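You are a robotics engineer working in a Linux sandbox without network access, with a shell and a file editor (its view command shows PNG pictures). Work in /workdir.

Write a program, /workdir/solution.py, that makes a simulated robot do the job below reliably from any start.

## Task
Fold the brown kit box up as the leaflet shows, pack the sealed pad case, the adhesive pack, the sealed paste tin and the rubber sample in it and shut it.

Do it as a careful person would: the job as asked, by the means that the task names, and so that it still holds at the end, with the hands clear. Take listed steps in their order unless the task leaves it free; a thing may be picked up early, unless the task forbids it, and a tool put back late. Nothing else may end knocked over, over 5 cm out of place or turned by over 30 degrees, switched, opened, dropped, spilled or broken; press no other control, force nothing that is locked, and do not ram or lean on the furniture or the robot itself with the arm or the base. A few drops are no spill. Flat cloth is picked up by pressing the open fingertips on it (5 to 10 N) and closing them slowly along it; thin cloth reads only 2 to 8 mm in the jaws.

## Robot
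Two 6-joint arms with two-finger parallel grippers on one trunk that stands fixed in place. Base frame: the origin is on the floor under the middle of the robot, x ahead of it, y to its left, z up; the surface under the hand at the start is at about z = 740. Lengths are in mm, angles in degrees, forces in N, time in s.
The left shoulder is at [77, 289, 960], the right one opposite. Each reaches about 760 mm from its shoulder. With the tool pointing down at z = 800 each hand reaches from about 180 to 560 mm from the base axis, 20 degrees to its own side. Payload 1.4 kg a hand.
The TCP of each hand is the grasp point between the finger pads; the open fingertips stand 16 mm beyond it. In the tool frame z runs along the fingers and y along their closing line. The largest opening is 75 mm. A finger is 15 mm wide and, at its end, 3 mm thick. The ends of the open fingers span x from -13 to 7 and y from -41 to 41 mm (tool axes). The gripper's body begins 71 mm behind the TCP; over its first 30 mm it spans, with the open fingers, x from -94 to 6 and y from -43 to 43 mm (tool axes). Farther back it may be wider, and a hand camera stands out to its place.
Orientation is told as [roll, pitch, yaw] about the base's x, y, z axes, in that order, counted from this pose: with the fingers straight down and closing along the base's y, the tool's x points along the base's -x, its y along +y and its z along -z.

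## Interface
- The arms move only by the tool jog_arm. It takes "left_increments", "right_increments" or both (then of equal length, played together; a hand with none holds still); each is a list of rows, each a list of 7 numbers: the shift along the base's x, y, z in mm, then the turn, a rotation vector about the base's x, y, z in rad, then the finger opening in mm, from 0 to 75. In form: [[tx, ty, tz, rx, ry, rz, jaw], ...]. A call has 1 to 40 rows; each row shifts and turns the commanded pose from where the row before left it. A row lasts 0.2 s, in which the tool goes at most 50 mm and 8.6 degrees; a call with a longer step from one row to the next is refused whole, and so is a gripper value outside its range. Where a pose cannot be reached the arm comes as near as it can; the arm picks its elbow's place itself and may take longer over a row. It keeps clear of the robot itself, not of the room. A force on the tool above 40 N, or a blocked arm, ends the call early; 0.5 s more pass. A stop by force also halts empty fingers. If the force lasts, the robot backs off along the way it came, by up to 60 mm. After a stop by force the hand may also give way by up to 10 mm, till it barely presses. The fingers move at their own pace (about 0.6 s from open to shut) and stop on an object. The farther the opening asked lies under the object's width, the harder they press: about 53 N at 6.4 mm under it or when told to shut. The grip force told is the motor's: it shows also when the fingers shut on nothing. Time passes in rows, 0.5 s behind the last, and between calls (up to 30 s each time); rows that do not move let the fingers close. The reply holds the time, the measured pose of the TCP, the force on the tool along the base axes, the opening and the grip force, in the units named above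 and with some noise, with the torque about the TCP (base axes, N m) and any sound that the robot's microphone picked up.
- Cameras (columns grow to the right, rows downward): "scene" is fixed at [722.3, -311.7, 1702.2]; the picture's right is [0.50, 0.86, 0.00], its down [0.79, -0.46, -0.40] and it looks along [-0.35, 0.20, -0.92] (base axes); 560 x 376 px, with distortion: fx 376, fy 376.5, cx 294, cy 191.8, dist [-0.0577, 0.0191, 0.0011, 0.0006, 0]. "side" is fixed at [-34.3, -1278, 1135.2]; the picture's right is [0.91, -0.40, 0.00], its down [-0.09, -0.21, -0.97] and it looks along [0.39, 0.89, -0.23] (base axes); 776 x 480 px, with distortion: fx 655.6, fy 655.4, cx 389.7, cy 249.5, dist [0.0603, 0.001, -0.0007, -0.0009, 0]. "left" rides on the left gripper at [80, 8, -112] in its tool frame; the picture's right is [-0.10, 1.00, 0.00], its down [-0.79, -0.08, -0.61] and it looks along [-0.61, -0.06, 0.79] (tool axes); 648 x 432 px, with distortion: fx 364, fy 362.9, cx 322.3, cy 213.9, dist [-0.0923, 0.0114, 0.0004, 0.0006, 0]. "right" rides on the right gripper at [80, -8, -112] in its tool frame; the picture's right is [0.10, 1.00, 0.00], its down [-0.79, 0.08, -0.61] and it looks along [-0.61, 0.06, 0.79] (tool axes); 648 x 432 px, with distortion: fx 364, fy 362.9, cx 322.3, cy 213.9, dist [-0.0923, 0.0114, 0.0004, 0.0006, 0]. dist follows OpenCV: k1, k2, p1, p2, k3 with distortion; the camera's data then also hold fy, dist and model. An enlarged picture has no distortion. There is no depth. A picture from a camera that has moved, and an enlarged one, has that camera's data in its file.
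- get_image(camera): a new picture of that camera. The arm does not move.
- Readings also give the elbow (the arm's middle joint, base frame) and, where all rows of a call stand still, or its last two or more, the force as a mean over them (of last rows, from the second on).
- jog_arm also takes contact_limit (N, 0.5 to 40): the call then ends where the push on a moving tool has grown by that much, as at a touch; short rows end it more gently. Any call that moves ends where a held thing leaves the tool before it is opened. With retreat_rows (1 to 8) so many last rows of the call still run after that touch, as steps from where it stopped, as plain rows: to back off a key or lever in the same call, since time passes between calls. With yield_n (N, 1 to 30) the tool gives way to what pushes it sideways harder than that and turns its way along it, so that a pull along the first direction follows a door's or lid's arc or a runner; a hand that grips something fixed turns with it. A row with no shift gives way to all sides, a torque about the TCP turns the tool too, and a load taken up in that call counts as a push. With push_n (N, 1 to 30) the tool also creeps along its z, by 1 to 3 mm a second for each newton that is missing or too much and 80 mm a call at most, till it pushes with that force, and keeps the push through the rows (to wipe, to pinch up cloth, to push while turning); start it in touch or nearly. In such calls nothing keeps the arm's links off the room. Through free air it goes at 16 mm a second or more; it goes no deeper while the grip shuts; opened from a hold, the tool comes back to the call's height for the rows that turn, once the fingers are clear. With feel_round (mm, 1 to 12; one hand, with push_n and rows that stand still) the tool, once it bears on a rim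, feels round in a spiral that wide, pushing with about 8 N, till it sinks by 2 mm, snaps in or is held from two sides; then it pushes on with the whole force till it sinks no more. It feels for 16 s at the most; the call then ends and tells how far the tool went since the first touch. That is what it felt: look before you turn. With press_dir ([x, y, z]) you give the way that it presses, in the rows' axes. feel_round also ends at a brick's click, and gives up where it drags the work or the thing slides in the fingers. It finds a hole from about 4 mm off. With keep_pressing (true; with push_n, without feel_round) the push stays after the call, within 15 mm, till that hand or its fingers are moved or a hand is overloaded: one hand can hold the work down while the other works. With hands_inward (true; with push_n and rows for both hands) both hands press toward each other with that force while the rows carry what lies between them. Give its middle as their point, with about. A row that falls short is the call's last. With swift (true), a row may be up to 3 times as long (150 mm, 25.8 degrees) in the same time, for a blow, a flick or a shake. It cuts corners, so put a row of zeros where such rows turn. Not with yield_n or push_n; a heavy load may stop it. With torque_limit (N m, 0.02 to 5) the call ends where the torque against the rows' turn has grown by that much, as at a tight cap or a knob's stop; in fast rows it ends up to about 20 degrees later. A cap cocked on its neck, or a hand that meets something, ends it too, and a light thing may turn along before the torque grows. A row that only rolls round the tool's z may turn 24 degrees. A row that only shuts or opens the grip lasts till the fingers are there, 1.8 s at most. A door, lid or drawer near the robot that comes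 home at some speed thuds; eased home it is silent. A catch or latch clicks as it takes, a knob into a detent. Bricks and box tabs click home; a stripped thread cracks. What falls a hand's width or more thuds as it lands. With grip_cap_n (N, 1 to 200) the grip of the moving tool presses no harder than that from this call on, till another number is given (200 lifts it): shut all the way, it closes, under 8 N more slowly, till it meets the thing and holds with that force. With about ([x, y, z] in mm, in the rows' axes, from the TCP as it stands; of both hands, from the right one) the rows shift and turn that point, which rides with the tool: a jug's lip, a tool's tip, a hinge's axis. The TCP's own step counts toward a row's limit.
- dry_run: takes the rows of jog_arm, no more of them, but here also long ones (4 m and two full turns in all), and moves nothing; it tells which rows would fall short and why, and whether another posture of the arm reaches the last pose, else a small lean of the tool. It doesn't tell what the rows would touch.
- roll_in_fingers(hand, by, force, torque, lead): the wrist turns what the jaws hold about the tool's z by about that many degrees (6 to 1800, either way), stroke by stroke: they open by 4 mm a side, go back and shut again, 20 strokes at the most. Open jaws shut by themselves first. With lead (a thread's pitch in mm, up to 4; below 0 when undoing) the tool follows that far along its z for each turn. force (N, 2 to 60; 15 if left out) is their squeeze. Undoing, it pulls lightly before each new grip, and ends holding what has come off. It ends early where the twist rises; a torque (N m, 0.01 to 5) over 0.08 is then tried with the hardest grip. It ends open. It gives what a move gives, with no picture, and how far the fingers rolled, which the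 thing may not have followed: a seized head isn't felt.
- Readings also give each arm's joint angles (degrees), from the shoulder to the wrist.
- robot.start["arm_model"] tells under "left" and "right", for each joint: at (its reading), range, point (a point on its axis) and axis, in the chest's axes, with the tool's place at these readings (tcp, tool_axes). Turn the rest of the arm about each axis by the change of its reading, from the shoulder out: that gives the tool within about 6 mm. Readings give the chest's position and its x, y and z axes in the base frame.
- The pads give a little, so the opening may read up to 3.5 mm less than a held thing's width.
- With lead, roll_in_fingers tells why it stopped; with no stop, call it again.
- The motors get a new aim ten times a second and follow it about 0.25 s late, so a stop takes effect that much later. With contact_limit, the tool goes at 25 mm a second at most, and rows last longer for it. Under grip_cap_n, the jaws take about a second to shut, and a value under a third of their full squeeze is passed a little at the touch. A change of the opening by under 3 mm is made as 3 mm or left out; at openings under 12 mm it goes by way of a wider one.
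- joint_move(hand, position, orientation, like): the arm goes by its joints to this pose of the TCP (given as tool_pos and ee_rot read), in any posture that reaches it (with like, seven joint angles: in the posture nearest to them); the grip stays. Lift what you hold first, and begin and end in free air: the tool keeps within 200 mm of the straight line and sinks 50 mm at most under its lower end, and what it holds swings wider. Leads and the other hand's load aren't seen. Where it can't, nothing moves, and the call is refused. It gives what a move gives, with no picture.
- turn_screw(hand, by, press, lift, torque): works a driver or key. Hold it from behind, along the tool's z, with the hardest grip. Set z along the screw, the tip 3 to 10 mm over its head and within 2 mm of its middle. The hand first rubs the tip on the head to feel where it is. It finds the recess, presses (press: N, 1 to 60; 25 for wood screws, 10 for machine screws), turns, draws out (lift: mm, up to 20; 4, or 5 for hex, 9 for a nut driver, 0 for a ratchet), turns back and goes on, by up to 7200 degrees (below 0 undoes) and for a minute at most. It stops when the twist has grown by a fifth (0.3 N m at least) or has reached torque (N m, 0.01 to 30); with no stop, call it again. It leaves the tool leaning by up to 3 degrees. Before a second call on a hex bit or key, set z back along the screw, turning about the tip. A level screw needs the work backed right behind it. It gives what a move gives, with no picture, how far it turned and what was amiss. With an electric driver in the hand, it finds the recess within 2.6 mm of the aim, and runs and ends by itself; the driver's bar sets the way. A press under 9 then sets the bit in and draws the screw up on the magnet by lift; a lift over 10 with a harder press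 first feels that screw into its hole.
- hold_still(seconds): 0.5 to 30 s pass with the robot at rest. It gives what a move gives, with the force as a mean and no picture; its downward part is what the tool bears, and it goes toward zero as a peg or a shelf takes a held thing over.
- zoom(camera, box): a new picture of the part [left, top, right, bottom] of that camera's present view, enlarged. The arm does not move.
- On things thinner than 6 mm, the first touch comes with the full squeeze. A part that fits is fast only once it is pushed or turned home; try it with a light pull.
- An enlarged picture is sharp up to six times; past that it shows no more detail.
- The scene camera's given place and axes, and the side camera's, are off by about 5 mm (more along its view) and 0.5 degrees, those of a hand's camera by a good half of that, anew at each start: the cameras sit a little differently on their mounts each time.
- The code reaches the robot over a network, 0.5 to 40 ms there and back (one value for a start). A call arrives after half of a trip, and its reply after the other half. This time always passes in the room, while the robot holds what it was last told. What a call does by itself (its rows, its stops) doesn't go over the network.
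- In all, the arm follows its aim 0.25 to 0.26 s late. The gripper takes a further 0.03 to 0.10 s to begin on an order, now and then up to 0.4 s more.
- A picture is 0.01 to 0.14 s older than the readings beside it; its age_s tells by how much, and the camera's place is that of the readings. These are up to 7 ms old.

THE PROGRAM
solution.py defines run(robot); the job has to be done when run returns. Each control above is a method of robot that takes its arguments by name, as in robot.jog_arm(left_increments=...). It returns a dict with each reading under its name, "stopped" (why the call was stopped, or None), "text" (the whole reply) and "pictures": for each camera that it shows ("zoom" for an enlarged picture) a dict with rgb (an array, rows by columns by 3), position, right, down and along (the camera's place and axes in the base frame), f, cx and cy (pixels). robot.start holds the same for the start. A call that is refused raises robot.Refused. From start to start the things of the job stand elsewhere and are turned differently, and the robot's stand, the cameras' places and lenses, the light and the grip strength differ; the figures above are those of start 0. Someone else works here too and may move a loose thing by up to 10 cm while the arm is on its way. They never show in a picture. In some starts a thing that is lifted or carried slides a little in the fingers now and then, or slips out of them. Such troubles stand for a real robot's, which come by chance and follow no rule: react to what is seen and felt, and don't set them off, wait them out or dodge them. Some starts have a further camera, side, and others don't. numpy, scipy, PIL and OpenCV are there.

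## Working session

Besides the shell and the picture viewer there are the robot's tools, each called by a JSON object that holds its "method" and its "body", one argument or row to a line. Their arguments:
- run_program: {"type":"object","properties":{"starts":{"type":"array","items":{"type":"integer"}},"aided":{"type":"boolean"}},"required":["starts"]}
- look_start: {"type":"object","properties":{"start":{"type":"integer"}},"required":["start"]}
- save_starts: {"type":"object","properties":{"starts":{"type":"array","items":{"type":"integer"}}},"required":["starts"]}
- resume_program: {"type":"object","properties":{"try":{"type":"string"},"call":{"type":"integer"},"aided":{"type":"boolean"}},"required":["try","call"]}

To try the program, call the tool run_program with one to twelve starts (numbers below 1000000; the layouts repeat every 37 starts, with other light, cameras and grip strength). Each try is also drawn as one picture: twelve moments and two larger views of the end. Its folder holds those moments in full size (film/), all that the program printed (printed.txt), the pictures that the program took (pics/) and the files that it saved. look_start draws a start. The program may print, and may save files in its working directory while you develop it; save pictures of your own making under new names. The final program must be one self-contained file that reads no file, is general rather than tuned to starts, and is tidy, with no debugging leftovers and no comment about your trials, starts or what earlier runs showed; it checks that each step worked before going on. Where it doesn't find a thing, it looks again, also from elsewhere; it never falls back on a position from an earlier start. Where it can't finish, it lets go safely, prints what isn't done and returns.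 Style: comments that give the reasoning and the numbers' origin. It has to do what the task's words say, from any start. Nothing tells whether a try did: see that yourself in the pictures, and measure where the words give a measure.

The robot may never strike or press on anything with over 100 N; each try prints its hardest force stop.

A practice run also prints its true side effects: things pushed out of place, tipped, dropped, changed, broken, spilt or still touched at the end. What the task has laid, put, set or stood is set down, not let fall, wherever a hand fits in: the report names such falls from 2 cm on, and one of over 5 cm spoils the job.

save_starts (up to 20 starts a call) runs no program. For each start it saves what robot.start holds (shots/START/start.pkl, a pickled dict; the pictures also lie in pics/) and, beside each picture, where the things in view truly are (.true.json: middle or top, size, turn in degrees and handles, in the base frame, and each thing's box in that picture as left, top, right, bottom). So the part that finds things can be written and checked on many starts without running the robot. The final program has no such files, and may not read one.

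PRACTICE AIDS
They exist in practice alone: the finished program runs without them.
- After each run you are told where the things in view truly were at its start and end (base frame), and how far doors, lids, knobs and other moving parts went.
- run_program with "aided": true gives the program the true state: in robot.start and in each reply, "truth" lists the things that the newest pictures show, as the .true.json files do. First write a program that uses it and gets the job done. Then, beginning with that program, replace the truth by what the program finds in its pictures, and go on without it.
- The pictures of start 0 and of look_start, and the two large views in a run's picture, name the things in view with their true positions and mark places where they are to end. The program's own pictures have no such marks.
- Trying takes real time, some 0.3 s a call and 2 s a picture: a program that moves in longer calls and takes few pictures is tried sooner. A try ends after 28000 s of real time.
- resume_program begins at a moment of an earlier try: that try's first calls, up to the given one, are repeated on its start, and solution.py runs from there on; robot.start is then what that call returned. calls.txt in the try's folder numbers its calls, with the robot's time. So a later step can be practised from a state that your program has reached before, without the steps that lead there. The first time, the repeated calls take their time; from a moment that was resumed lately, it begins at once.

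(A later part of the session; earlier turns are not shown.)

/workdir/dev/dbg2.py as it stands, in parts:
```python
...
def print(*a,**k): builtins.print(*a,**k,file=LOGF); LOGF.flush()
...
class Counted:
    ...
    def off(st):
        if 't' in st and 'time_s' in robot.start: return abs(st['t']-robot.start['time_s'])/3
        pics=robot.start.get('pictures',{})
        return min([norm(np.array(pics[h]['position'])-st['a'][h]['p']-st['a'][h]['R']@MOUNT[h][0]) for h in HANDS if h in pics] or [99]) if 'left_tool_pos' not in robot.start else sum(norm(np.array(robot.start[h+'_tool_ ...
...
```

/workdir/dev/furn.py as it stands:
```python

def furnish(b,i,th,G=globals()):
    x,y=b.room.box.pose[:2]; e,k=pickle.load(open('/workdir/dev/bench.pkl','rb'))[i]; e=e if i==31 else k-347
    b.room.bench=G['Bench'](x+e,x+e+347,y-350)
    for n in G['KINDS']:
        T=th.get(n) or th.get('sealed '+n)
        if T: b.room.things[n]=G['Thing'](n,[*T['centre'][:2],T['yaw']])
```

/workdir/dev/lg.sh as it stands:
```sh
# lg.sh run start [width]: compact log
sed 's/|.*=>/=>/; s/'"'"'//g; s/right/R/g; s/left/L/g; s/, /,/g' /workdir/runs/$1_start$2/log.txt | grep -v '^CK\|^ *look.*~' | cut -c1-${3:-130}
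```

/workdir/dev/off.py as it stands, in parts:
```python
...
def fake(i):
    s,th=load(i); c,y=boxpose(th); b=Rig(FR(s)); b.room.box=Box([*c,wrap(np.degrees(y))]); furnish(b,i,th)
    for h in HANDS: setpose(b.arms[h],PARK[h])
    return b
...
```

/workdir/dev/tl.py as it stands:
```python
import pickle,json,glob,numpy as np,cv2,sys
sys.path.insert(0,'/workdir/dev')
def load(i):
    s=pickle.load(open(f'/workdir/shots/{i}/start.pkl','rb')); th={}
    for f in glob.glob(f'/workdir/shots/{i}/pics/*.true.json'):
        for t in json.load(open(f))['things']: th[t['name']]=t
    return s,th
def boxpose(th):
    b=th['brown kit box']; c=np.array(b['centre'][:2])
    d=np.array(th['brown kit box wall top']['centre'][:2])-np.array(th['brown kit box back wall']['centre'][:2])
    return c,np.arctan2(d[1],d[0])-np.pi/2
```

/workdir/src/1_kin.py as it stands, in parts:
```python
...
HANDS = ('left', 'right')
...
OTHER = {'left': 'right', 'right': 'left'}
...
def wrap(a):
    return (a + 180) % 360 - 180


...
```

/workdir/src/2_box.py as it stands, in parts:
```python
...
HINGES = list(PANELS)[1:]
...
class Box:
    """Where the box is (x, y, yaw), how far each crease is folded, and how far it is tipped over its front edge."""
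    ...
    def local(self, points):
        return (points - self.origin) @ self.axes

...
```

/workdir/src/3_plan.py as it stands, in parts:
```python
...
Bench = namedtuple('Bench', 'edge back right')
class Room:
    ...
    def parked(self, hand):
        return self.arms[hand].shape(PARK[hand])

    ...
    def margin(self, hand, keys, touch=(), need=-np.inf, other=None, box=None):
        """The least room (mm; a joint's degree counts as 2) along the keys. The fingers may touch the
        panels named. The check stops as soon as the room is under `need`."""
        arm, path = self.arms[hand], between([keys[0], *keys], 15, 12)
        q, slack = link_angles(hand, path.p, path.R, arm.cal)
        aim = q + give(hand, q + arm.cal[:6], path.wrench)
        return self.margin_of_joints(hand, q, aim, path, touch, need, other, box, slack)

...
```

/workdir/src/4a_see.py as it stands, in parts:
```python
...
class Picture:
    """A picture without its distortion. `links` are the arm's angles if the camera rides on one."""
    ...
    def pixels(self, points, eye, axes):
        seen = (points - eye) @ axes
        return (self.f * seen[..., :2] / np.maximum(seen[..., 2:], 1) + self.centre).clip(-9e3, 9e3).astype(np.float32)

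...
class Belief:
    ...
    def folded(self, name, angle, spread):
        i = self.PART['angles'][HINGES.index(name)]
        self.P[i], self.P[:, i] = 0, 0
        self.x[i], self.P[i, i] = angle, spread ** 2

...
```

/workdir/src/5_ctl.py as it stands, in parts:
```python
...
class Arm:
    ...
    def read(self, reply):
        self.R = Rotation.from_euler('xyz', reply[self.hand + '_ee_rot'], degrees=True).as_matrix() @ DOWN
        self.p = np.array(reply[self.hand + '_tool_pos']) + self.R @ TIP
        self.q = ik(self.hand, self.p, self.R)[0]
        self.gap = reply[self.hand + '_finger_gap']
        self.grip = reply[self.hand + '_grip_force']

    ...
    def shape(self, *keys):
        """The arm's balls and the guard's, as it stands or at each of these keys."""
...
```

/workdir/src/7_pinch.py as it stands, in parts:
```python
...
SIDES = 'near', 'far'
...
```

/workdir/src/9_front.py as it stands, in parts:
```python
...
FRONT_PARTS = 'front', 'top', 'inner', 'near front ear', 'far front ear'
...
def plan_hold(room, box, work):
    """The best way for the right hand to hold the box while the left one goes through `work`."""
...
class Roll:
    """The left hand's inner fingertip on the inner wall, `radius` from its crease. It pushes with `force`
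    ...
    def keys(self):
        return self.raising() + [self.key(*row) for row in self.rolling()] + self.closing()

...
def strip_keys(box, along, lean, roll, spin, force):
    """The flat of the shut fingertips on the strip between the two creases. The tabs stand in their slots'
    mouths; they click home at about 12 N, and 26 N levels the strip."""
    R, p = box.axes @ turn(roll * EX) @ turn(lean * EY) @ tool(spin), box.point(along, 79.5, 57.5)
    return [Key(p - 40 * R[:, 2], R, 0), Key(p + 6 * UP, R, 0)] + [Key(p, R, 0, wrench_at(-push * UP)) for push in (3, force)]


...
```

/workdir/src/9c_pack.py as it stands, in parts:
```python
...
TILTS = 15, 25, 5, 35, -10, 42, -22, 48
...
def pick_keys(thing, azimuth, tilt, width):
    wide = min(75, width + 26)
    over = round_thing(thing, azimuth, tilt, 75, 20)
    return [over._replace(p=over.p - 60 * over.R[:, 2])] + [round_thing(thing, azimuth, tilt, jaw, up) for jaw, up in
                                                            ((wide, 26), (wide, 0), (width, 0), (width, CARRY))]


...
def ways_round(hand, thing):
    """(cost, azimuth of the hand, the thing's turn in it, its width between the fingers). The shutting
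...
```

```bash
cd /workdir
grep -h "^shift \[ 467. -165\|^shift \[ 463" runs/098_start17/log.txt runs/098_start1/log.txt | cut -c1-200; for s in 0 17 1 4 21 33; do grep -A2 -m1 "^roll_front" runs/098_start$s/log.txt | sed 's/.*l15 //; s/the commanded pose is now the measured one//' | cut -c1-330 | head -3; done
```

```text
shift [ 467. -165.    0.] ('far', 0, 1, 20) | 73/0/87 2/57/88 2/57/85 74/0/85 74/0/85 => 85 d 16 2 -2 t145
shift [ 467. -165.    0.] ('far', 0, 1, 20) | 74/0/85 2/57/88 2/58/88 74/0/87 74/0/87 => 87 d 16 -1 0 t159
shift [ 463. -233.   10.] ('near', 0, 1, 0) | 74/0/71 2/55/89 2/55/93 74/0/71 74/0/71 => 71 d 14 -3 3 t444
shift [ 463. -233.   10.] ('near', 0, 1, 0) | 74/0/71 2/54/90 2/55/91 75/0/71 75/0/71 => 71 d 6 1 1 t487
roll_front (-15, -28) (-50, 1, -30) (74, 10, 10, -90, 18) n264 [ 416. -138.   -0.]
76,27,4 | l36 86,27,4 | l39 90,37,7 | l32 90,72,10 | l51 90,75,8 | l51 90,76,8 | l51 90,79,8 | l45 90,97,13 | l35 90,98,34 | l35 90,98,41 | l35 90,98,60 | l25 90,97,61 | l25 90,97,61 | l25 90,97,61 | l25 90,97,61 | l25 90,97,62 | the inner wall does not give
l75 88,93,53 | l75 52,56,34 | r75 52,56,34 | r75 52,56,34 |    look 300 left 0.93 inner:43/34~4 top:48/56~4 near:83/66~9 nbe:93/79~1
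roll_front (-35, -28) (-50, 1, -30) (60, 0, 10, -90, 18) n286 [ 469. -107.    0.]
    r75 -0,12,0 | r2 -0,12,0 | r2 -0,12,0 | l0 -0,12,0 | l0 -0,12,0 | l0 -0,13,1 | l0 5,30,11 | l0 21,34,11 | l0 50,27,7 | l16 79,21,4 | l36 90,22,4 | l36 90,35,9 | l34 90,84,10 | l51 90,79,7 | l51 90,79,7 | l48 90,98,14 | l36 90,98,34 | l36 90,98,40 | l36 90,98,55 | l26 90,98,60 | l26 90,98,60 | l26 90,98,60 | l26 90,98,60 | l2
l75 89,96,56 | l75 52,57,33 | r75 51,57,33 | r75 51,57,33 |    look 321 left 0.97 inner:50/33~5 top:43/57~4
roll_front (-35, -28) (-50, 1, -30) (60, 10, 20, -90, 18) n259 [ 469. -195.   -0.]
78,28,4 | l36 89,28,4 | l37 90,42,9 | l32 90,80,10 | l51 90,79,8 | l45 90,98,15 | l36 90,98,31 | l36 90,98,35 | l36 90,98,59 | l25 90,97,61 | l25 90,97,61 | l25 90,97,62 | l25 89,97,62 | l25 89,97,63 | left hand: stopped in row 3 (left hand): the arm was blocked; 
left hand: stopped in row 3 (left hand): the arm was blocked; 
roll_front (-35, -15) (-50, 1, -30) (74, 10, 20, -90, 18) n351 [ 392. -204.   -1.]
    r74 0,15,1 | r2 0,15,1 | r2 0,15,1 | l0 0,15,1 | l0 -0,16,1 | l0 -0,16,1 | l0 7,39,12 | l0 25,36,9 | l0 51,30,6 | l16 77,26,5 | l36 86,26,4 | l39 90,35,8 | l32 90,58,9 | l50 90,66,11 | l50 90,66,11 | l51 90,67,12 | l51 90,69,15 | l45 90,72,34 | l45 90,72,50 | l36 89,73,61 | l36 89,74,70 | l23 89,74,90 | l23 89,74,90 | l12 90
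l12 90,70,107 | l9 90,70,110 | r2 90,70,110 | r74 90,71,110 | r74 90,71,109 | right hand: right hand out of reach, approached as far as the arm can: row 17 (row 17: the arm would meet the other arm; short by 8.0 mm and 4.0 degrees)
roll_front (-35, -15) (-50, 1, -30) (74, 10, 20, -90, 18) n223 [ 409. -204.   -1.]
80,27,4 | l36 89,27,4 | l39 90,41,9 | l32 90,72,10 | l51 90,76,8 | l45 90,98,13 | l35 90,99,30 | l35 90,99,35 | l35 90,98,53 | l25 90,98,60 | l25 90,98,60 | l25 90,98,60 | l25 90,98,60 | l25 90,98,60 | l14 89,74,98 | l9 90,70,110 | r2 90,70,110 | r75 90,71,109 | r75 90,71,109 | right hand: right hand out of reach, approached as 
right hand: right hand out of reach, approached as far as the arm can: row 1 (row 1: the arm would meet the other arm; short by 24.0 mm and 2.0 degrees)
roll_front (-15, -28) (-50, 1, -30) (74, 10, 20, -90, 18) n227 [ 408. -192.   -0.]
    r75 0,18,0 | r2 0,18,0 | r2 0,18,0 | l0 0,18,0 | l0 0,18,0 | l0 4,36,8 | l0 14,36,8 | l0 31,32,6 | l0 53,32,6 | l16 79,28,4 | l36 89,27,4 | l39 90,42,9 | l33 90,67,12 | l51 90,70,11 | l51 90,70,12 | l51 90,71,14 | l51 90,73,16 | l45 89,74,39 | l46 89,74,51 | l35 89,74,65 | l35 89,75,73 | l24 89,76,87 | l24 89,76,88 | l11 90,
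right hand: right hand out of reach, approached as far as the arm can: row 1 (row 1: the arm would meet the other arm; short by 13.0 mm and 7.0 degrees)
```

```bash
cd /workdir; for s in 4 21 33; do echo "-- $s"; sed -n '/^roll_front/,/^== roll/p' runs/098_start$s/log.txt | sed 's/.*l9 90/l9 90/; s/the commanded pose is now the measured one//; s/right hand: right hand out of reach, approached as far as the arm can://; s/   look [^|]*$//' | grep -v "^    r7\|^ *$" | cut -c1-220 | head -14; done
```

```text
-- 4
roll_front (-35, -15) (-50, 1, -30) (74, 10, 20, -90, 18) n351 [ 392. -204.   -1.]
l9 90,70,110 | r2 90,70,110 | r74 90,71,110 | r74 90,71,109 |  row 17 (row 17: the arm would meet the other arm; short by 8.0 mm and 4.0 degrees)
 row 1 (row 1: the arm would meet the other arm; short by 21.0 mm and 2.0 degrees)
r0 90,71,109 | r0 90,71,109 |    SOUND heard click, click 836.6
l10 90,82,98 | l13 90,82,97 | l35 90,82,97 | r0 90,82,97 | l35 90,82,97 | 
=> 90,82,97 d 7 1 -1 t851
== roll the front wall over front=90 top=90 inner=89 near=89 nfe=90 nbe=92 far=89 ffe=90 fbe=91 [ 398. -202.   -2.] [ 404. -198.   -2.]
-- 21
roll_front (-35, -15) (-50, 1, -30) (74, 10, 20, -90, 18) n223 [ 409. -204.   -1.]
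l9 90,70,110 | r2 90,70,110 | r75 90,71,109 | r75 90,71,109 |  row 15 (row 15: the arm would meet the other arm; short by 13.0 mm and 5.0 degrees)
 row 1 (row 1: the arm would meet the other arm; short by 24.0 mm and 2.0 degrees)
r0 90,72,108 | r0 90,72,108 |    SOUND heard click, click 618.7
l10 90,91,89 | l13 90,91,89 | l35 90,91,89 | r0 90,91,88 | l35 90,91,88 | 
=> 90,91,88 d 3 -7 -2 t631
== roll the front wall over front=90 top=92 inner=87 near=90 nfe=90 nbe=92 far=89 ffe=90 fbe=91 [ 416. -208.   -2.] [ 415. -213.   -3.]
-- 33
roll_front (-15, -28) (-50, 1, -30) (74, 10, 20, -90, 18) n227 [ 408. -192.   -0.]
l9 90,70,110 | r2 90,70,110 | r74 90,70,110 | r74 90,71,110 |  row 1 (row 1: the arm would meet the other arm; short by 3.0 mm and 4.0 degrees)
 row 1 (row 1: the arm would meet the other arm; short by 13.0 mm and 7.0 degrees)
 row 2 (row 2: the arm would meet the other arm; short by 3.0 mm and 2.0 degrees)
=> 90,71,110 d 2 -8 -2 t645
trouble: no free way for the right hand
roll_front (-55, -15) (-50, 1, -30) (74, 10, 20, -90, 18) n270 [ 407. -190.   -2.]
r75 52,42,63 | r2 51,42,63 | r2 51,42,63 | 
l9 90,69,111 | r2 90,69,111 | r75 90,69,111 | r75 90,70,111 |  row 2 (row 2: the arm would meet the other arm; short by 6.0 mm and 0.0 degrees)
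l74 85,52,81 | l74 52,42,64 | r75 52,42,64 | r75 52,42,64 | 
=> 52,42,64 d -1 3 -1 t714
roll_front (-15, -28) (-50, 1, -30) (74, 10, 10, -90, 18) n294 [ 408. -187.   -3.]
r75 52,42,64 | r2 51,42,64 | r2 51,42,64 | 
l9 90,68,112 | r2 90,68,112 | r75 90,68,112 | r75 90,68,112 |  row 14 (row 14: the arm would meet the other arm; short by 14.0 mm and 6.0 degrees)
```

```bash
cd /workdir; export OMP_NUM_THREADS=1 OPENBLAS_NUM_THREADS=1; cat > /tmp/a4.py <<'E'
exec(open('/workdir/dev/off.py').read())
b=fake(21); room=b.room; room.things={}
A={'top': 15, 'near': 70, 'near back ear': 92, 'far': 87, 'far back ear': 92,'far front ear':85,'near front ear':85}
room.bench=Bench(250,620,-650)
for pose in ([360,-200,0],[410,-200,0],[460,-200,0],[360,-120,0],[410,-120,0],[460,-120,0],[460,-160,-12],[460,-160,10]):
    box=Box(pose,A); print(pose)
    for along,lean in product((-35,-10,10,35),(-15,-28)):
        work=Roll(box,along,lean).keys()
        m=room.margin('left',work,FRONT_PARTS,-4,room.parked('right'),box); w=min(room.why,key=room.why.get)
        if m<-4: continue
        sh=b.arms['left'].shape(work[-3]); out=[]
        for pr in product((-60,-76),(0,-10,-20,-30),(0,10,20,30),(-90,90,-45,0),(18,)):
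            mm=room.margin('right',strip_keys(box.folded(work[-3].folds),*pr),FRONT_PARTS+SIDES,-4,sh,box.folded(work[-3].folds))
            if mm>-4: out.append((round(float(mm-abs(pr[1])/10-abs(pr[2]-5)/10),1),pr[:4],min(room.why,key=room.why.get),round(room.why['guard'])))
        print('  ',along,lean,round(m),w,sorted(out,reverse=True)[:1],plan_hold(room,box,work))
E
time python3 /tmp/a4.py | sed 's/np.float64//g' | cut -c1-130
```

```text
[360, -200, 0]
   -10 -15 2 platform [] ((-25, 1, -30), (-12.000000000000318))
   10 -15 11 reach [] ((-50, 1, -15), (-11.500000000000227))
   10 -28 -2 platform [] ((-25, 1, -30), (-12.000000000000318))
   35 -15 -3 reach [] ((0, 1, -30), (-11.000000000000046))
   35 -28 9 top [] ((-25, 1, -30), (-12.000000000000318))
[410, -200, 0]
   -35 -15 8 reach [] ((-50, 1, -30), (2.6688285901677524))
   -35 -28 0 platform [] ((-50, 1, -30), (2.6688285901677524))
   -10 -28 14 floor [] ((-50, 1, -30), (2.6688285901677524))
   10 -28 9 inner [] ((-50, 1, -30), (2.6688285901677524))
   35 -28 5 reach [] ((-50, 1, -30), (2.6688285901677524))
[460, -200, 0]
   -35 -28 14 floor [] ((-50, 1, -30), (2.6688285901678803))
   -10 -28 2 reach [] ((-50, 1, -30), (2.6688285901678803))
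[360, -120, 0]
   -10 -15 1 platform [] ((-25, 1, -30), (-12.0))
   10 -15 16 floor [] ((-50, 1, -15), (-11.5))
   10 -28 -3 platform [] ((-25, 1, -30), (-12.0))
   35 -15 16 floor [] ((0, 1, -30), (-11.000000000000181))
   35 -28 9 top [] ((-25, 1, -30), (-12.0))
[410, -120, 0]
   -35 -15 16 floor [] ((-50, 1, -30), (2.6688285901678768))
   -35 -28 -1 platform [] ((-50, 1, -30), (2.6688285901678768))
   -10 -15 16 floor [] ((-50, 1, -30), (2.6688285901678768))
   -10 -28 14 floor [] ((-50, 1, -30), (2.6688285901678768))
   10 -15 16 floor [] ((-25, 1, -30), 4.0)
   10 -28 9 inner [] ((-50, 1, -30), (2.6688285901678768))
   35 -15 16 floor [] ((-25, 1, -30), 4.0)
   35 -28 9 top [] ((-50, 1, -30), (2.6688285901678768))
[460, -120, 0]
   -35 -15 16 floor [] ((-50, 1, -30), (2.668828590167923))
   -35 -28 14 floor [] ((-50, 1, -30), (2.668828590167923))
   -10 -15 16 floor [] ((-50, 1, -30), (2.668828590167923))
   -10 -28 14 floor [] ((-50, 1, -30), (2.668828590167923))
   10 -15 4 reach [] ((-25, 1, -30), 4.0)
   10 -28 9 inner [] ((-50, 1, -30), (2.668828590167923))
   35 -28 9 top [] ((-50, 1, -30), (2.668828590167923))
[460, -160, -12]
   -35 -15 3 reach [] ((-50, 1, -30), (2.668828590168239))
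   -35 -28 14 floor [] ((-50, 1, -30), (2.668828590168239))
   -10 -28 14 floor [] ((-50, 1, -30), (2.668828590168239))
   10 -28 9 inner [] ((-50, 1, -30), (2.668828590168239))
   35 -28 -3 reach [] ((-50, 1, -30), (2.668828590168239))
[460, -160, 10]
   -35 -15 8 reach [] ((-50, 1, -30), (2.6688285901682))
   -35 -28 14 floor [] ((-50, 1, -30), (2.6688285901682))
   -10 -28 14 floor [] ((-50, 1, -30), (2.6688285901682))
   10 -28 9 inner [] ((-50, 1, -30), (2.6688285901682))
   35 -28 5 reach [] ((-50, 1, -30), (2.6688285901682))
real	0m45.861s
user	0m45.413s
sys	0m0.227s
```

```bash
cd /workdir; export OMP_NUM_THREADS=1 OPENBLAS_NUM_THREADS=1; cat > /tmp/a5.py <<'E'
exec(open('/workdir/dev/off.py').read())
b=fake(21); room=b.room; room.things={}
A={'top': 15, 'near': 70, 'near back ear': 92, 'far': 87, 'far back ear': 92,'far front ear':85,'near front ear':85}
room.bench=Bench(250,620,-650)
def sk(box,along,lean,roll,spin,force): return strip_keys(box,along,lean,roll,spin,force)
for pose,along,lean in (([410,-120,0],35,-15),([410,-120,0],55,-5),([410,-120,0],-35,-15),([410,-200,0],-35,-15),([410,-200,0],-55,-15),([460,-160,0],-55,-28)):
    box=Box(pose,A)
    work=Roll(box,along,lean).keys(); bx=box.folded(work[-3].folds)
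    m=room.margin('left',work,FRONT_PARTS,-99,room.parked('right'),box); w=min(room.why,key=room.why.get)
    sh=b.arms['left'].shape(work[-3]); out=[]
    print(pose,along,lean,round(m),w,box.local(sh[1][0][[0,1,3,8]]).round().tolist())
    for pr in product((-60,-76) if along>0 else (20,45,74),(20,0,-20,-35),(0,15,30,45),(-90,90,-45,0,45),(18,)):
        mm=room.margin('right',strip_keys(bx,*pr),FRONT_PARTS+SIDES,-25,sh,bx)
        out.append((round(float(mm),1),pr[:4],{k:round(v) for k,v in room.why.items() if v<6}))
    print(*sorted(out,key=lambda o:-o[0])[:5],sep='\n')
E
time python3 /tmp/a5.py | sed 's/np.float64//g' | cut -c1-190
```

```text
[410, -120, 0] 35 -15 16 floor [[26.0, 83.0, 180.0], [18.0, 90.0, 254.0], [-46.0, 147.0, 284.0], [-86.0, 84.0, 103.0]]
(-3.1, (-60, -20, 45, -45), {'platform': -1, 'strain': -2, 'guard': -3, 'arm': 0})
(-4.9, (-76, 0, 45, 0), {'guard': -4, 'arm': -5})
(-5.1, (-76, 0, 45, -45), {'guard': -5, 'arm': 0})
(-6.7, (-76, -20, 45, -45), {'platform': -7, 'strain': -1, 'guard': -1, 'arm': -1})
(-7.4, (-60, 0, 45, -45), {'guard': -7, 'arm': 6})
[410, -120, 0] 55 -5 -26 reach [[73.0, 87.0, 176.0], [71.0, 89.0, 250.0], [-1.0, 145.0, 246.0], [-49.0, 88.0, 117.0]]
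(6.5, (-76, 0, 45, 0), {})
(1.0, (-76, 0, 45, -45), {'guard': 1})
(-0.1, (-60, 0, 45, 0), {'guard': 0})
(-2.0, (-60, -20, 45, -45), {'platform': -1, 'strain': -2})
(-2.5, (-60, 0, 45, -45), {'guard': -2})
[410, -120, 0] -35 -15 16 floor [[-43.0, 83.0, 185.0], [-50.0, 91.0, 258.0], [-103.0, 149.0, 304.0], [-154.0, 85.0, 106.0]]
(6.3, (74, 0, 45, 45), {})
(0.0, (45, 20, 45, 90), {'arm': 0})
(-2.1, (45, 20, 30, -90), {'guard': -2, 'arm': 2})
(-2.3, (74, 0, 30, 45), {'guard': -2})
(-3.2, (74, 0, 45, 90), {'guard': -3, 'arm': 2})
[410, -200, 0] -35 -15 8 reach [[-43.0, 83.0, 180.0], [-48.0, 90.0, 253.0], [-100.0, 161.0, 276.0], [-154.0, 85.0, 101.0]]
(3.9, (74, 0, 45, 45), {'guard': 4})
(-2.0, (45, 20, 30, -90), {'joints': 4, 'guard': -2, 'arm': 2})
(-3.8, (45, 20, 15, -90), {'joints': -4, 'guard': -2, 'arm': 0})
(-3.9, (74, 0, 45, 90), {'guard': -4, 'arm': 2})
(-4.3, (74, 0, 30, 45), {'guard': -4})
[410, -200, 0] -55 -15 7 platform [[-63.0, 83.0, 181.0], [-67.0, 90.0, 254.0], [-116.0, 161.0, 283.0], [-174.0, 85.0, 102.0]]
(9.0, (74, 0, 45, 45), {})
(4.2, (45, 20, 30, -90), {'joints': 4})
(-0.8, (45, 0, 45, 45), {'guard': 4, 'arm': -1})
(-1.1, (74, 0, 45, 90), {'guard': -1})
(-2.3, (20, 20, 45, 45), {'joints': -2, 'guard': -1, 'arm': 5})
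[460, -160, 0] -55 -28 14 floor [[-107.0, 85.0, 175.0], [-118.0, 100.0, 247.0], [-167.0, 162.0, 291.0], [-200.0, 89.0, 77.0]]
(18.6, (45, 0, 45, 45), {})
(13.1, (74, 0, 45, 45), {})
(12.1, (74, 0, 15, -90), {})
(7.5, (45, 0, 45, 90), {})
(6.6, (74, 0, 45, 90), {})
real	0m6.751s
user	0m6.650s
sys	0m0.091s
```

```bash
cd /workdir; python3 - <<'E'
import cv2,glob,numpy as np
ims=[cv2.imread(sorted(glob.glob(f'/workdir/shots/{i}/pics/*scene.png'))[0]) for i in (1,13,35,36)]
h=min(i.shape[0] for i in ims); w=min(i.shape[1] for i in ims)
ims=[cv2.resize(i,(560,376)) for i in ims]
cv2.imwrite('/tmp/m.png',np.vstack([np.hstack(ims[:2]),np.hstack(ims[2:])]))
E
python3 - <<'E'
exec(open('/workdir/dev/off.py').read())
r=[]
for i in range(37):
    b=fake(i); T=np.array([t.middle[:2] for t in b.room.things.values()]); 
    r.append((i,round(b.room.bench.edge),round(b.room.box.pose[1]),round(T[:,1].max()),round(T[:,1].max()-b.room.box.pose[1]),round(T[:,0].min()-b.room.bench.edge),round(T[:,0].max()-b.room.bench.edge)))
r=np.array(r); print(r.min(0),r.max(0)); print(r[[1,13,35,36]])
E
```

```text
[   0  200 -274  -11  263   23  217] [ 36 353 -53 276 373 137 386]
[[   1  350 -228  100  328   58  346]
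 [  13  250 -274  -11  263   23  277]
 [  35  301 -202  119  321   61  374]
 [  36  201 -185   95  280   27  360]]
```

View /tmp/m.png

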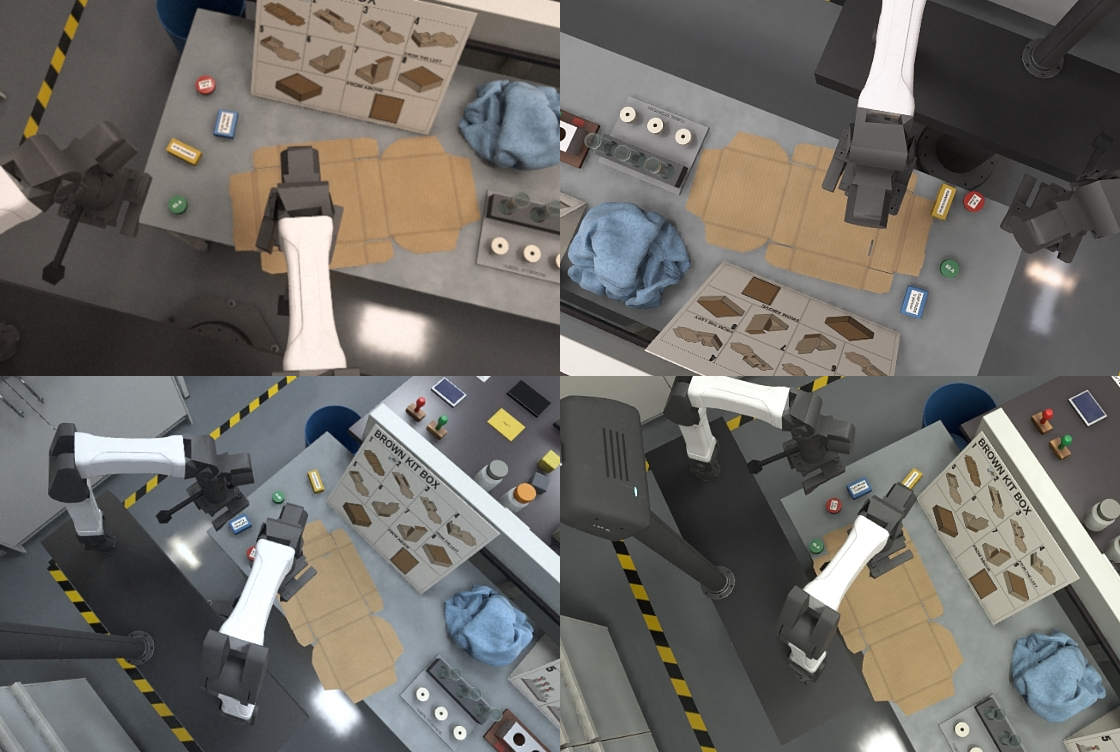

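```bash
cd /workdir; export OMP_NUM_THREADS=1 OPENBLAS_NUM_THREADS=1; for i in 13 35 36; do grep "^== raise the lid\|^shift\|^carry" /tmp/dry/log$i.txt | tail -n 3 | sed 's/front=.*fw=[0-9]*//' | cut -c1-120; done; cat > /tmp/a6.py <<'E'
exec(open('/workdir/dev/off.py').read())
import re
for lay in (13,35,36):
    b=fake(lay); room=b.room
    L=[l for l in open('/tmp/dry/log%d.txt'%lay) if l.startswith('carry')][-1]; pose=[float(x) for x in re.findall(r'\[([^\]]*)\]',L)[-1].split()]
    A=dict.fromkeys(HINGES,90.)|dict(back=40,lid=8,flap=53); room.box=Box(pose,A)
    t=room.things.pop('adhesive pack'); del room.things['pad case']; print(lay,pose,t.pose.round(),room.bench,[x.pose.round() for x in room.things.values()])
    out=[]
    for hand in HANDS:
        for tilt in TILTS:
            for cost,az,tw,w in ways_round(hand,t):
                m=room.margin(hand,pick_keys(t,az,tilt,w),(),-60,room.parked(OTHER[hand]))
                out.append((round(float(m)),hand,tilt,round(wrap(az)),tw,{k:round(v) for k,v in room.why.items() if v<0}))
    print(*sorted(out,key=lambda o:-o[0])[:5],sep='\n')
E
python3 /tmp/a6.py | sed 's/np.float64//g' | cut -c1-190
```

```text
== raise the lid  [ 438. -184.    0.] [0. 0. 0.]
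shift [ 320. -184.    0.] ('far', 0, 1, 0) | 75/0/90 2/0/90 2/0/90 75/0/90 75/0/90 => 90 d 0 0 0 t723
carry pad case[527. -57.   4.] False right 15 46 4 pad case[ 360. -224.   90.] 90 n336 [ 320. -184.    0.]
== raise the lid  [ 430. -152.    0.] [0. 0. 0.]
shift [ 391. -102.    0.] ('near', 0, 1, 0) | 75/0/90 2/0/90 2/0/90 75/0/90 75/0/90 => 90 d 0 0 0 t689
carry pad case[395. 119. 166.] False left 15 46 -14 pad case[ 351. -142.  450.] 270 n331 [ 391. -102.    0.]
shift [ 375. -135.    0.] ('near', 0, 1, 0) | 75/0/90 2/0/90 2/0/90 75/0/90 75/0/90 => 90 d 0 0 0 t675
== raise the lid  [ 375. -135.    0.] [0. 0. 0.]
carry pad case[418.  95.  -1.] False left 25 46 -1 pad case[ 335. -175.  270.] 270 n377 [ 375. -135.    0.]
13 [320.0, -184.0, 0.0] [299. -75.   0.] Bench(edge=(250.0), back=(597.0), right=(-624.0)) [array([273., -12., 165.]), array([431., -11.,  73.])]
(-19, 'left', 15, -24, 0, {'platform': -10, 'floor': -2, 'front': -18, 'top': -19, 'inner': -18, 'near front ear': -14})
(-19, 'left', 15, -156, 180, {'floor': -2, 'front': -18, 'top': -19, 'inner': -18, 'near front ear': -11})
(-19, 'right', 15, -24, 0, {'platform': -10, 'floor': -2, 'front': -18, 'top': -19, 'inner': -18, 'near front ear': -14})
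(-21, 'left', 15, 0, 0, {'platform': -14, 'floor': -2, 'front': -18, 'top': -21, 'inner': -15, 'near front ear': -7})
(-21, 'left', 15, 12, 0, {'platform': -13, 'floor': -2, 'front': -18, 'top': -21, 'inner': -17, 'near front ear': -3})
35 [391.0, -102.0, 0.0] [675.  61.  65.] Bench(edge=(300.99999999999994), back=(648.0), right=(-552.0)) [array([ 362.,   14., -155.]), array([547., 105.,  87.])]
(-30, 'right', 48, 41, 0, {'reach': -30, 'joints': -13, 'clutter': -22})
(-40, 'right', 48, 53, 0, {'reach': -40, 'joints': -13, 'clutter': -22})
(-53, 'right', 42, 41, 0, {'reach': -53, 'joints': -13, 'clutter': -16})
(-56, 'right', 48, 65, 0, {'reach': -56, 'joints': -13, 'clutter': -15})
(-62, 'right', 42, 53, 0, {'reach': -62, 'joints': -13})
36 [375.0, -135.0, 0.0] [ 561.   42. -157.] Bench(edge=(201.0), back=(548.0), right=(-535.0)) [array([328.,  81.,  50.]), array([228.,  -3., -67.])]
(-18, 'left', 42, -1, 180, {'clutter': -18})
(-18, 'left', 48, -1, 180, {'clutter': -18})
(-18, 'right', 42, -1, 180, {'clutter': -18})
(-18, 'right', 48, -1, 180, {'clutter': -18})
(-24, 'left', -10, -133, 0, {'reach': -24, 'joints': -13, 'clutter': -23})
```

```bash
cd /workdir; export OMP_NUM_THREADS=1; python3 - <<'E'
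exec(open('/workdir/dev/off.py').read())
s,th=load(36); print([k for k in th if 'brown' not in k])
# top-down rectified views around the leaflet's left end
ims=[]
for i in (36,35,1,13,0,5,10,20):
    b=fake(i); s,th=load(i); pic=Picture('scene',s['pictures']['scene']); y0=b.room.box.pose[1]; x0=b.room.bench.back
    xs,ys=np.meshgrid(np.arange(x0+120,x0-380,-2.),np.arange(y0+460,y0-100,-2.),indexing='ij')
    q=pic.pixels(np.stack([xs,ys,0*xs+740],-1),pic.position,pic.axes).astype(np.float32)
    im=cv2.remap((np.exp(pic.logs)-12).clip(0,255).astype(np.uint8)[...,::-1].copy(),q[...,0],q[...,1],cv2.INTER_LINEAR)
    for yy in (150,200,230,350,400): cv2.line(im,((460-yy)//2,40),((460-yy)//2,80),(0,0,255),1)
    cv2.line(im,(0,60),(280,60),(255,0,0),1); ims.append(im)
cv2.imwrite('/tmp/m.png',np.vstack([np.hstack(ims[:4]),np.hstack(ims[4:])]))
E
```

```text
['sealed pad case', 'adhesive pack', 'sealed paste tin', 'rubber sample']
```

View /tmp/m.png

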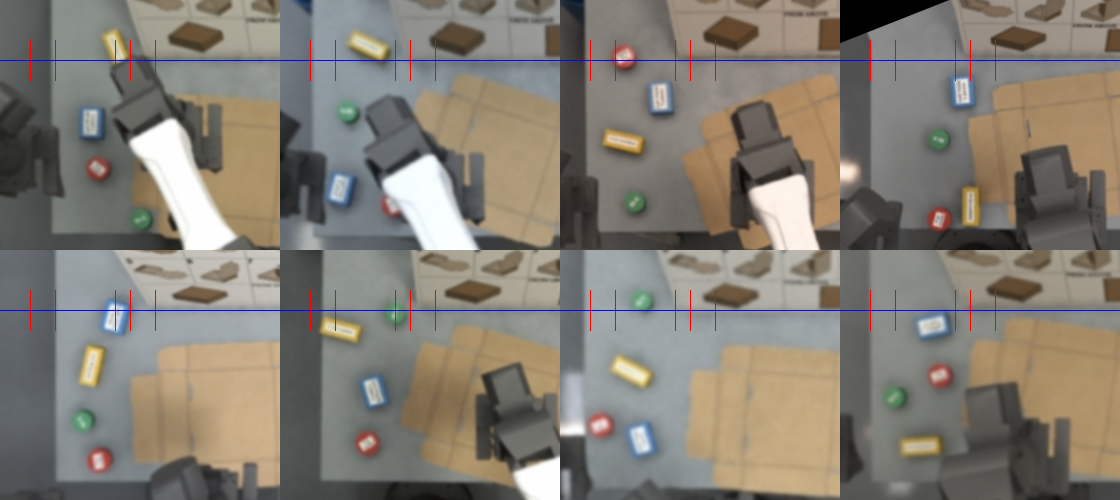

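```bash
cd /workdir; export OMP_NUM_THREADS=1; python3 - <<'E' | sed 's/np.float64//g'
exec(open('/workdir/dev/off.py').read())
b=fake(35); room=b.room; room.box=Box([391,-102,0],dict.fromkeys(HINGES,90.)|dict(back=40,lid=8,flap=53))
t=room.things.pop('adhesive pack'); del room.things['pad case']; room.bench=room.bench._replace(right=room.bench.right-10)
for hand in HANDS:
  for skew in (24,36,42,48):
    out=[]
    for tilt in (35,42,48,55):
        m=room.margin(hand,pick_keys(t,65-skew,tilt,49),(),-60,room.parked(OTHER[hand])); out.append((tilt,{k:round(v) for k,v in room.why.items() if v<0}))
    print(hand,skew,out)
E
```

```text
left 24 [(35, {'reach': -90, 'joints': -13}), (42, {'reach': -77, 'joints': -13}), (48, {'reach': -67, 'joints': -13}), (55, {'reach': -56, 'joints': -13, 'table': -11, 'front': -2, 'top': -9, 'inner': -4, 'far': -20, 'far front ear': -3})]
left 36 [(35, {'reach': -69, 'joints': -13}), (42, {'reach': -51, 'joints': -13}), (48, {'reach': -35, 'joints': -13, 'clutter': -8}), (55, {'reach': -18, 'joints': -13, 'table': -11, 'clutter': -15, 'front': -1, 'inner': -3, 'far': -2, 'far front ear': -2})]
left 42 [(35, {'reach': -60, 'joints': -13}), (42, {'reach': -39, 'joints': -13, 'clutter': -6}), (48, {'reach': -22, 'joints': -13, 'clutter': -14}), (55, {'reach': -2, 'table': -11, 'clutter': -21, 'front': -14, 'top': -10, 'inner': -14, 'far': -11, 'far front ear': -10})]
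left 48 [(35, {'reach': -52, 'joints': -13, 'clutter': 0}), (42, {'reach': -29, 'joints': -13, 'clutter': -10}), (48, {'reach': -10, 'joints': -13, 'clutter': -18}), (55, {'table': -11, 'clutter': -19, 'front': -2, 'top': -3, 'far': -6})]
right 24 [(35, {'reach': -82, 'joints': -13}), (42, {'reach': -53, 'joints': -13, 'clutter': -19}), (48, {'reach': -30, 'joints': -13, 'clutter': -22}), (55, {'reach': -5, 'joints': -13, 'table': -11, 'clutter': -30})]
right 36 [(35, {'reach': -80, 'joints': -13}), (42, {'reach': -51, 'joints': -13, 'clutter': -17}), (48, {'reach': -27, 'joints': -13, 'clutter': -21}), (55, {'reach': -2, 'table': -11, 'clutter': -23, 'front': -1, 'inner': -3, 'far': -2, 'far front ear': -2})]
right 42 [(35, {'reach': -81, 'joints': -13}), (42, {'reach': -52, 'joints': -13, 'clutter': -13, 'front': -7, 'top': -1, 'inner': -3, 'far': -6, 'far front ear': -5}), (48, {'reach': -29, 'joints': -13, 'clutter': -22}), (55, {'reach': -4, 'joints': -4, 'table': -11, 'clutter': -21, 'front': -14, 'top': -10, 'inner': -14, 'far': -11, 'far front ear': -10})]
right 48 [(35, {'reach': -83, 'joints': -13}), (42, {'reach': -55, 'joints': -13, 'clutter': -6, 'front': -16, 'top': -13, 'inner': -3, 'far': -11, 'far front ear': -10}), (48, {'reach': -32, 'joints': -13, 'clutter': -15}), (55, {'reach': -7, 'joints': -13, 'table': -11, 'clutter': -19, 'front': -2, 'top': -3, 'far': -6})]
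```

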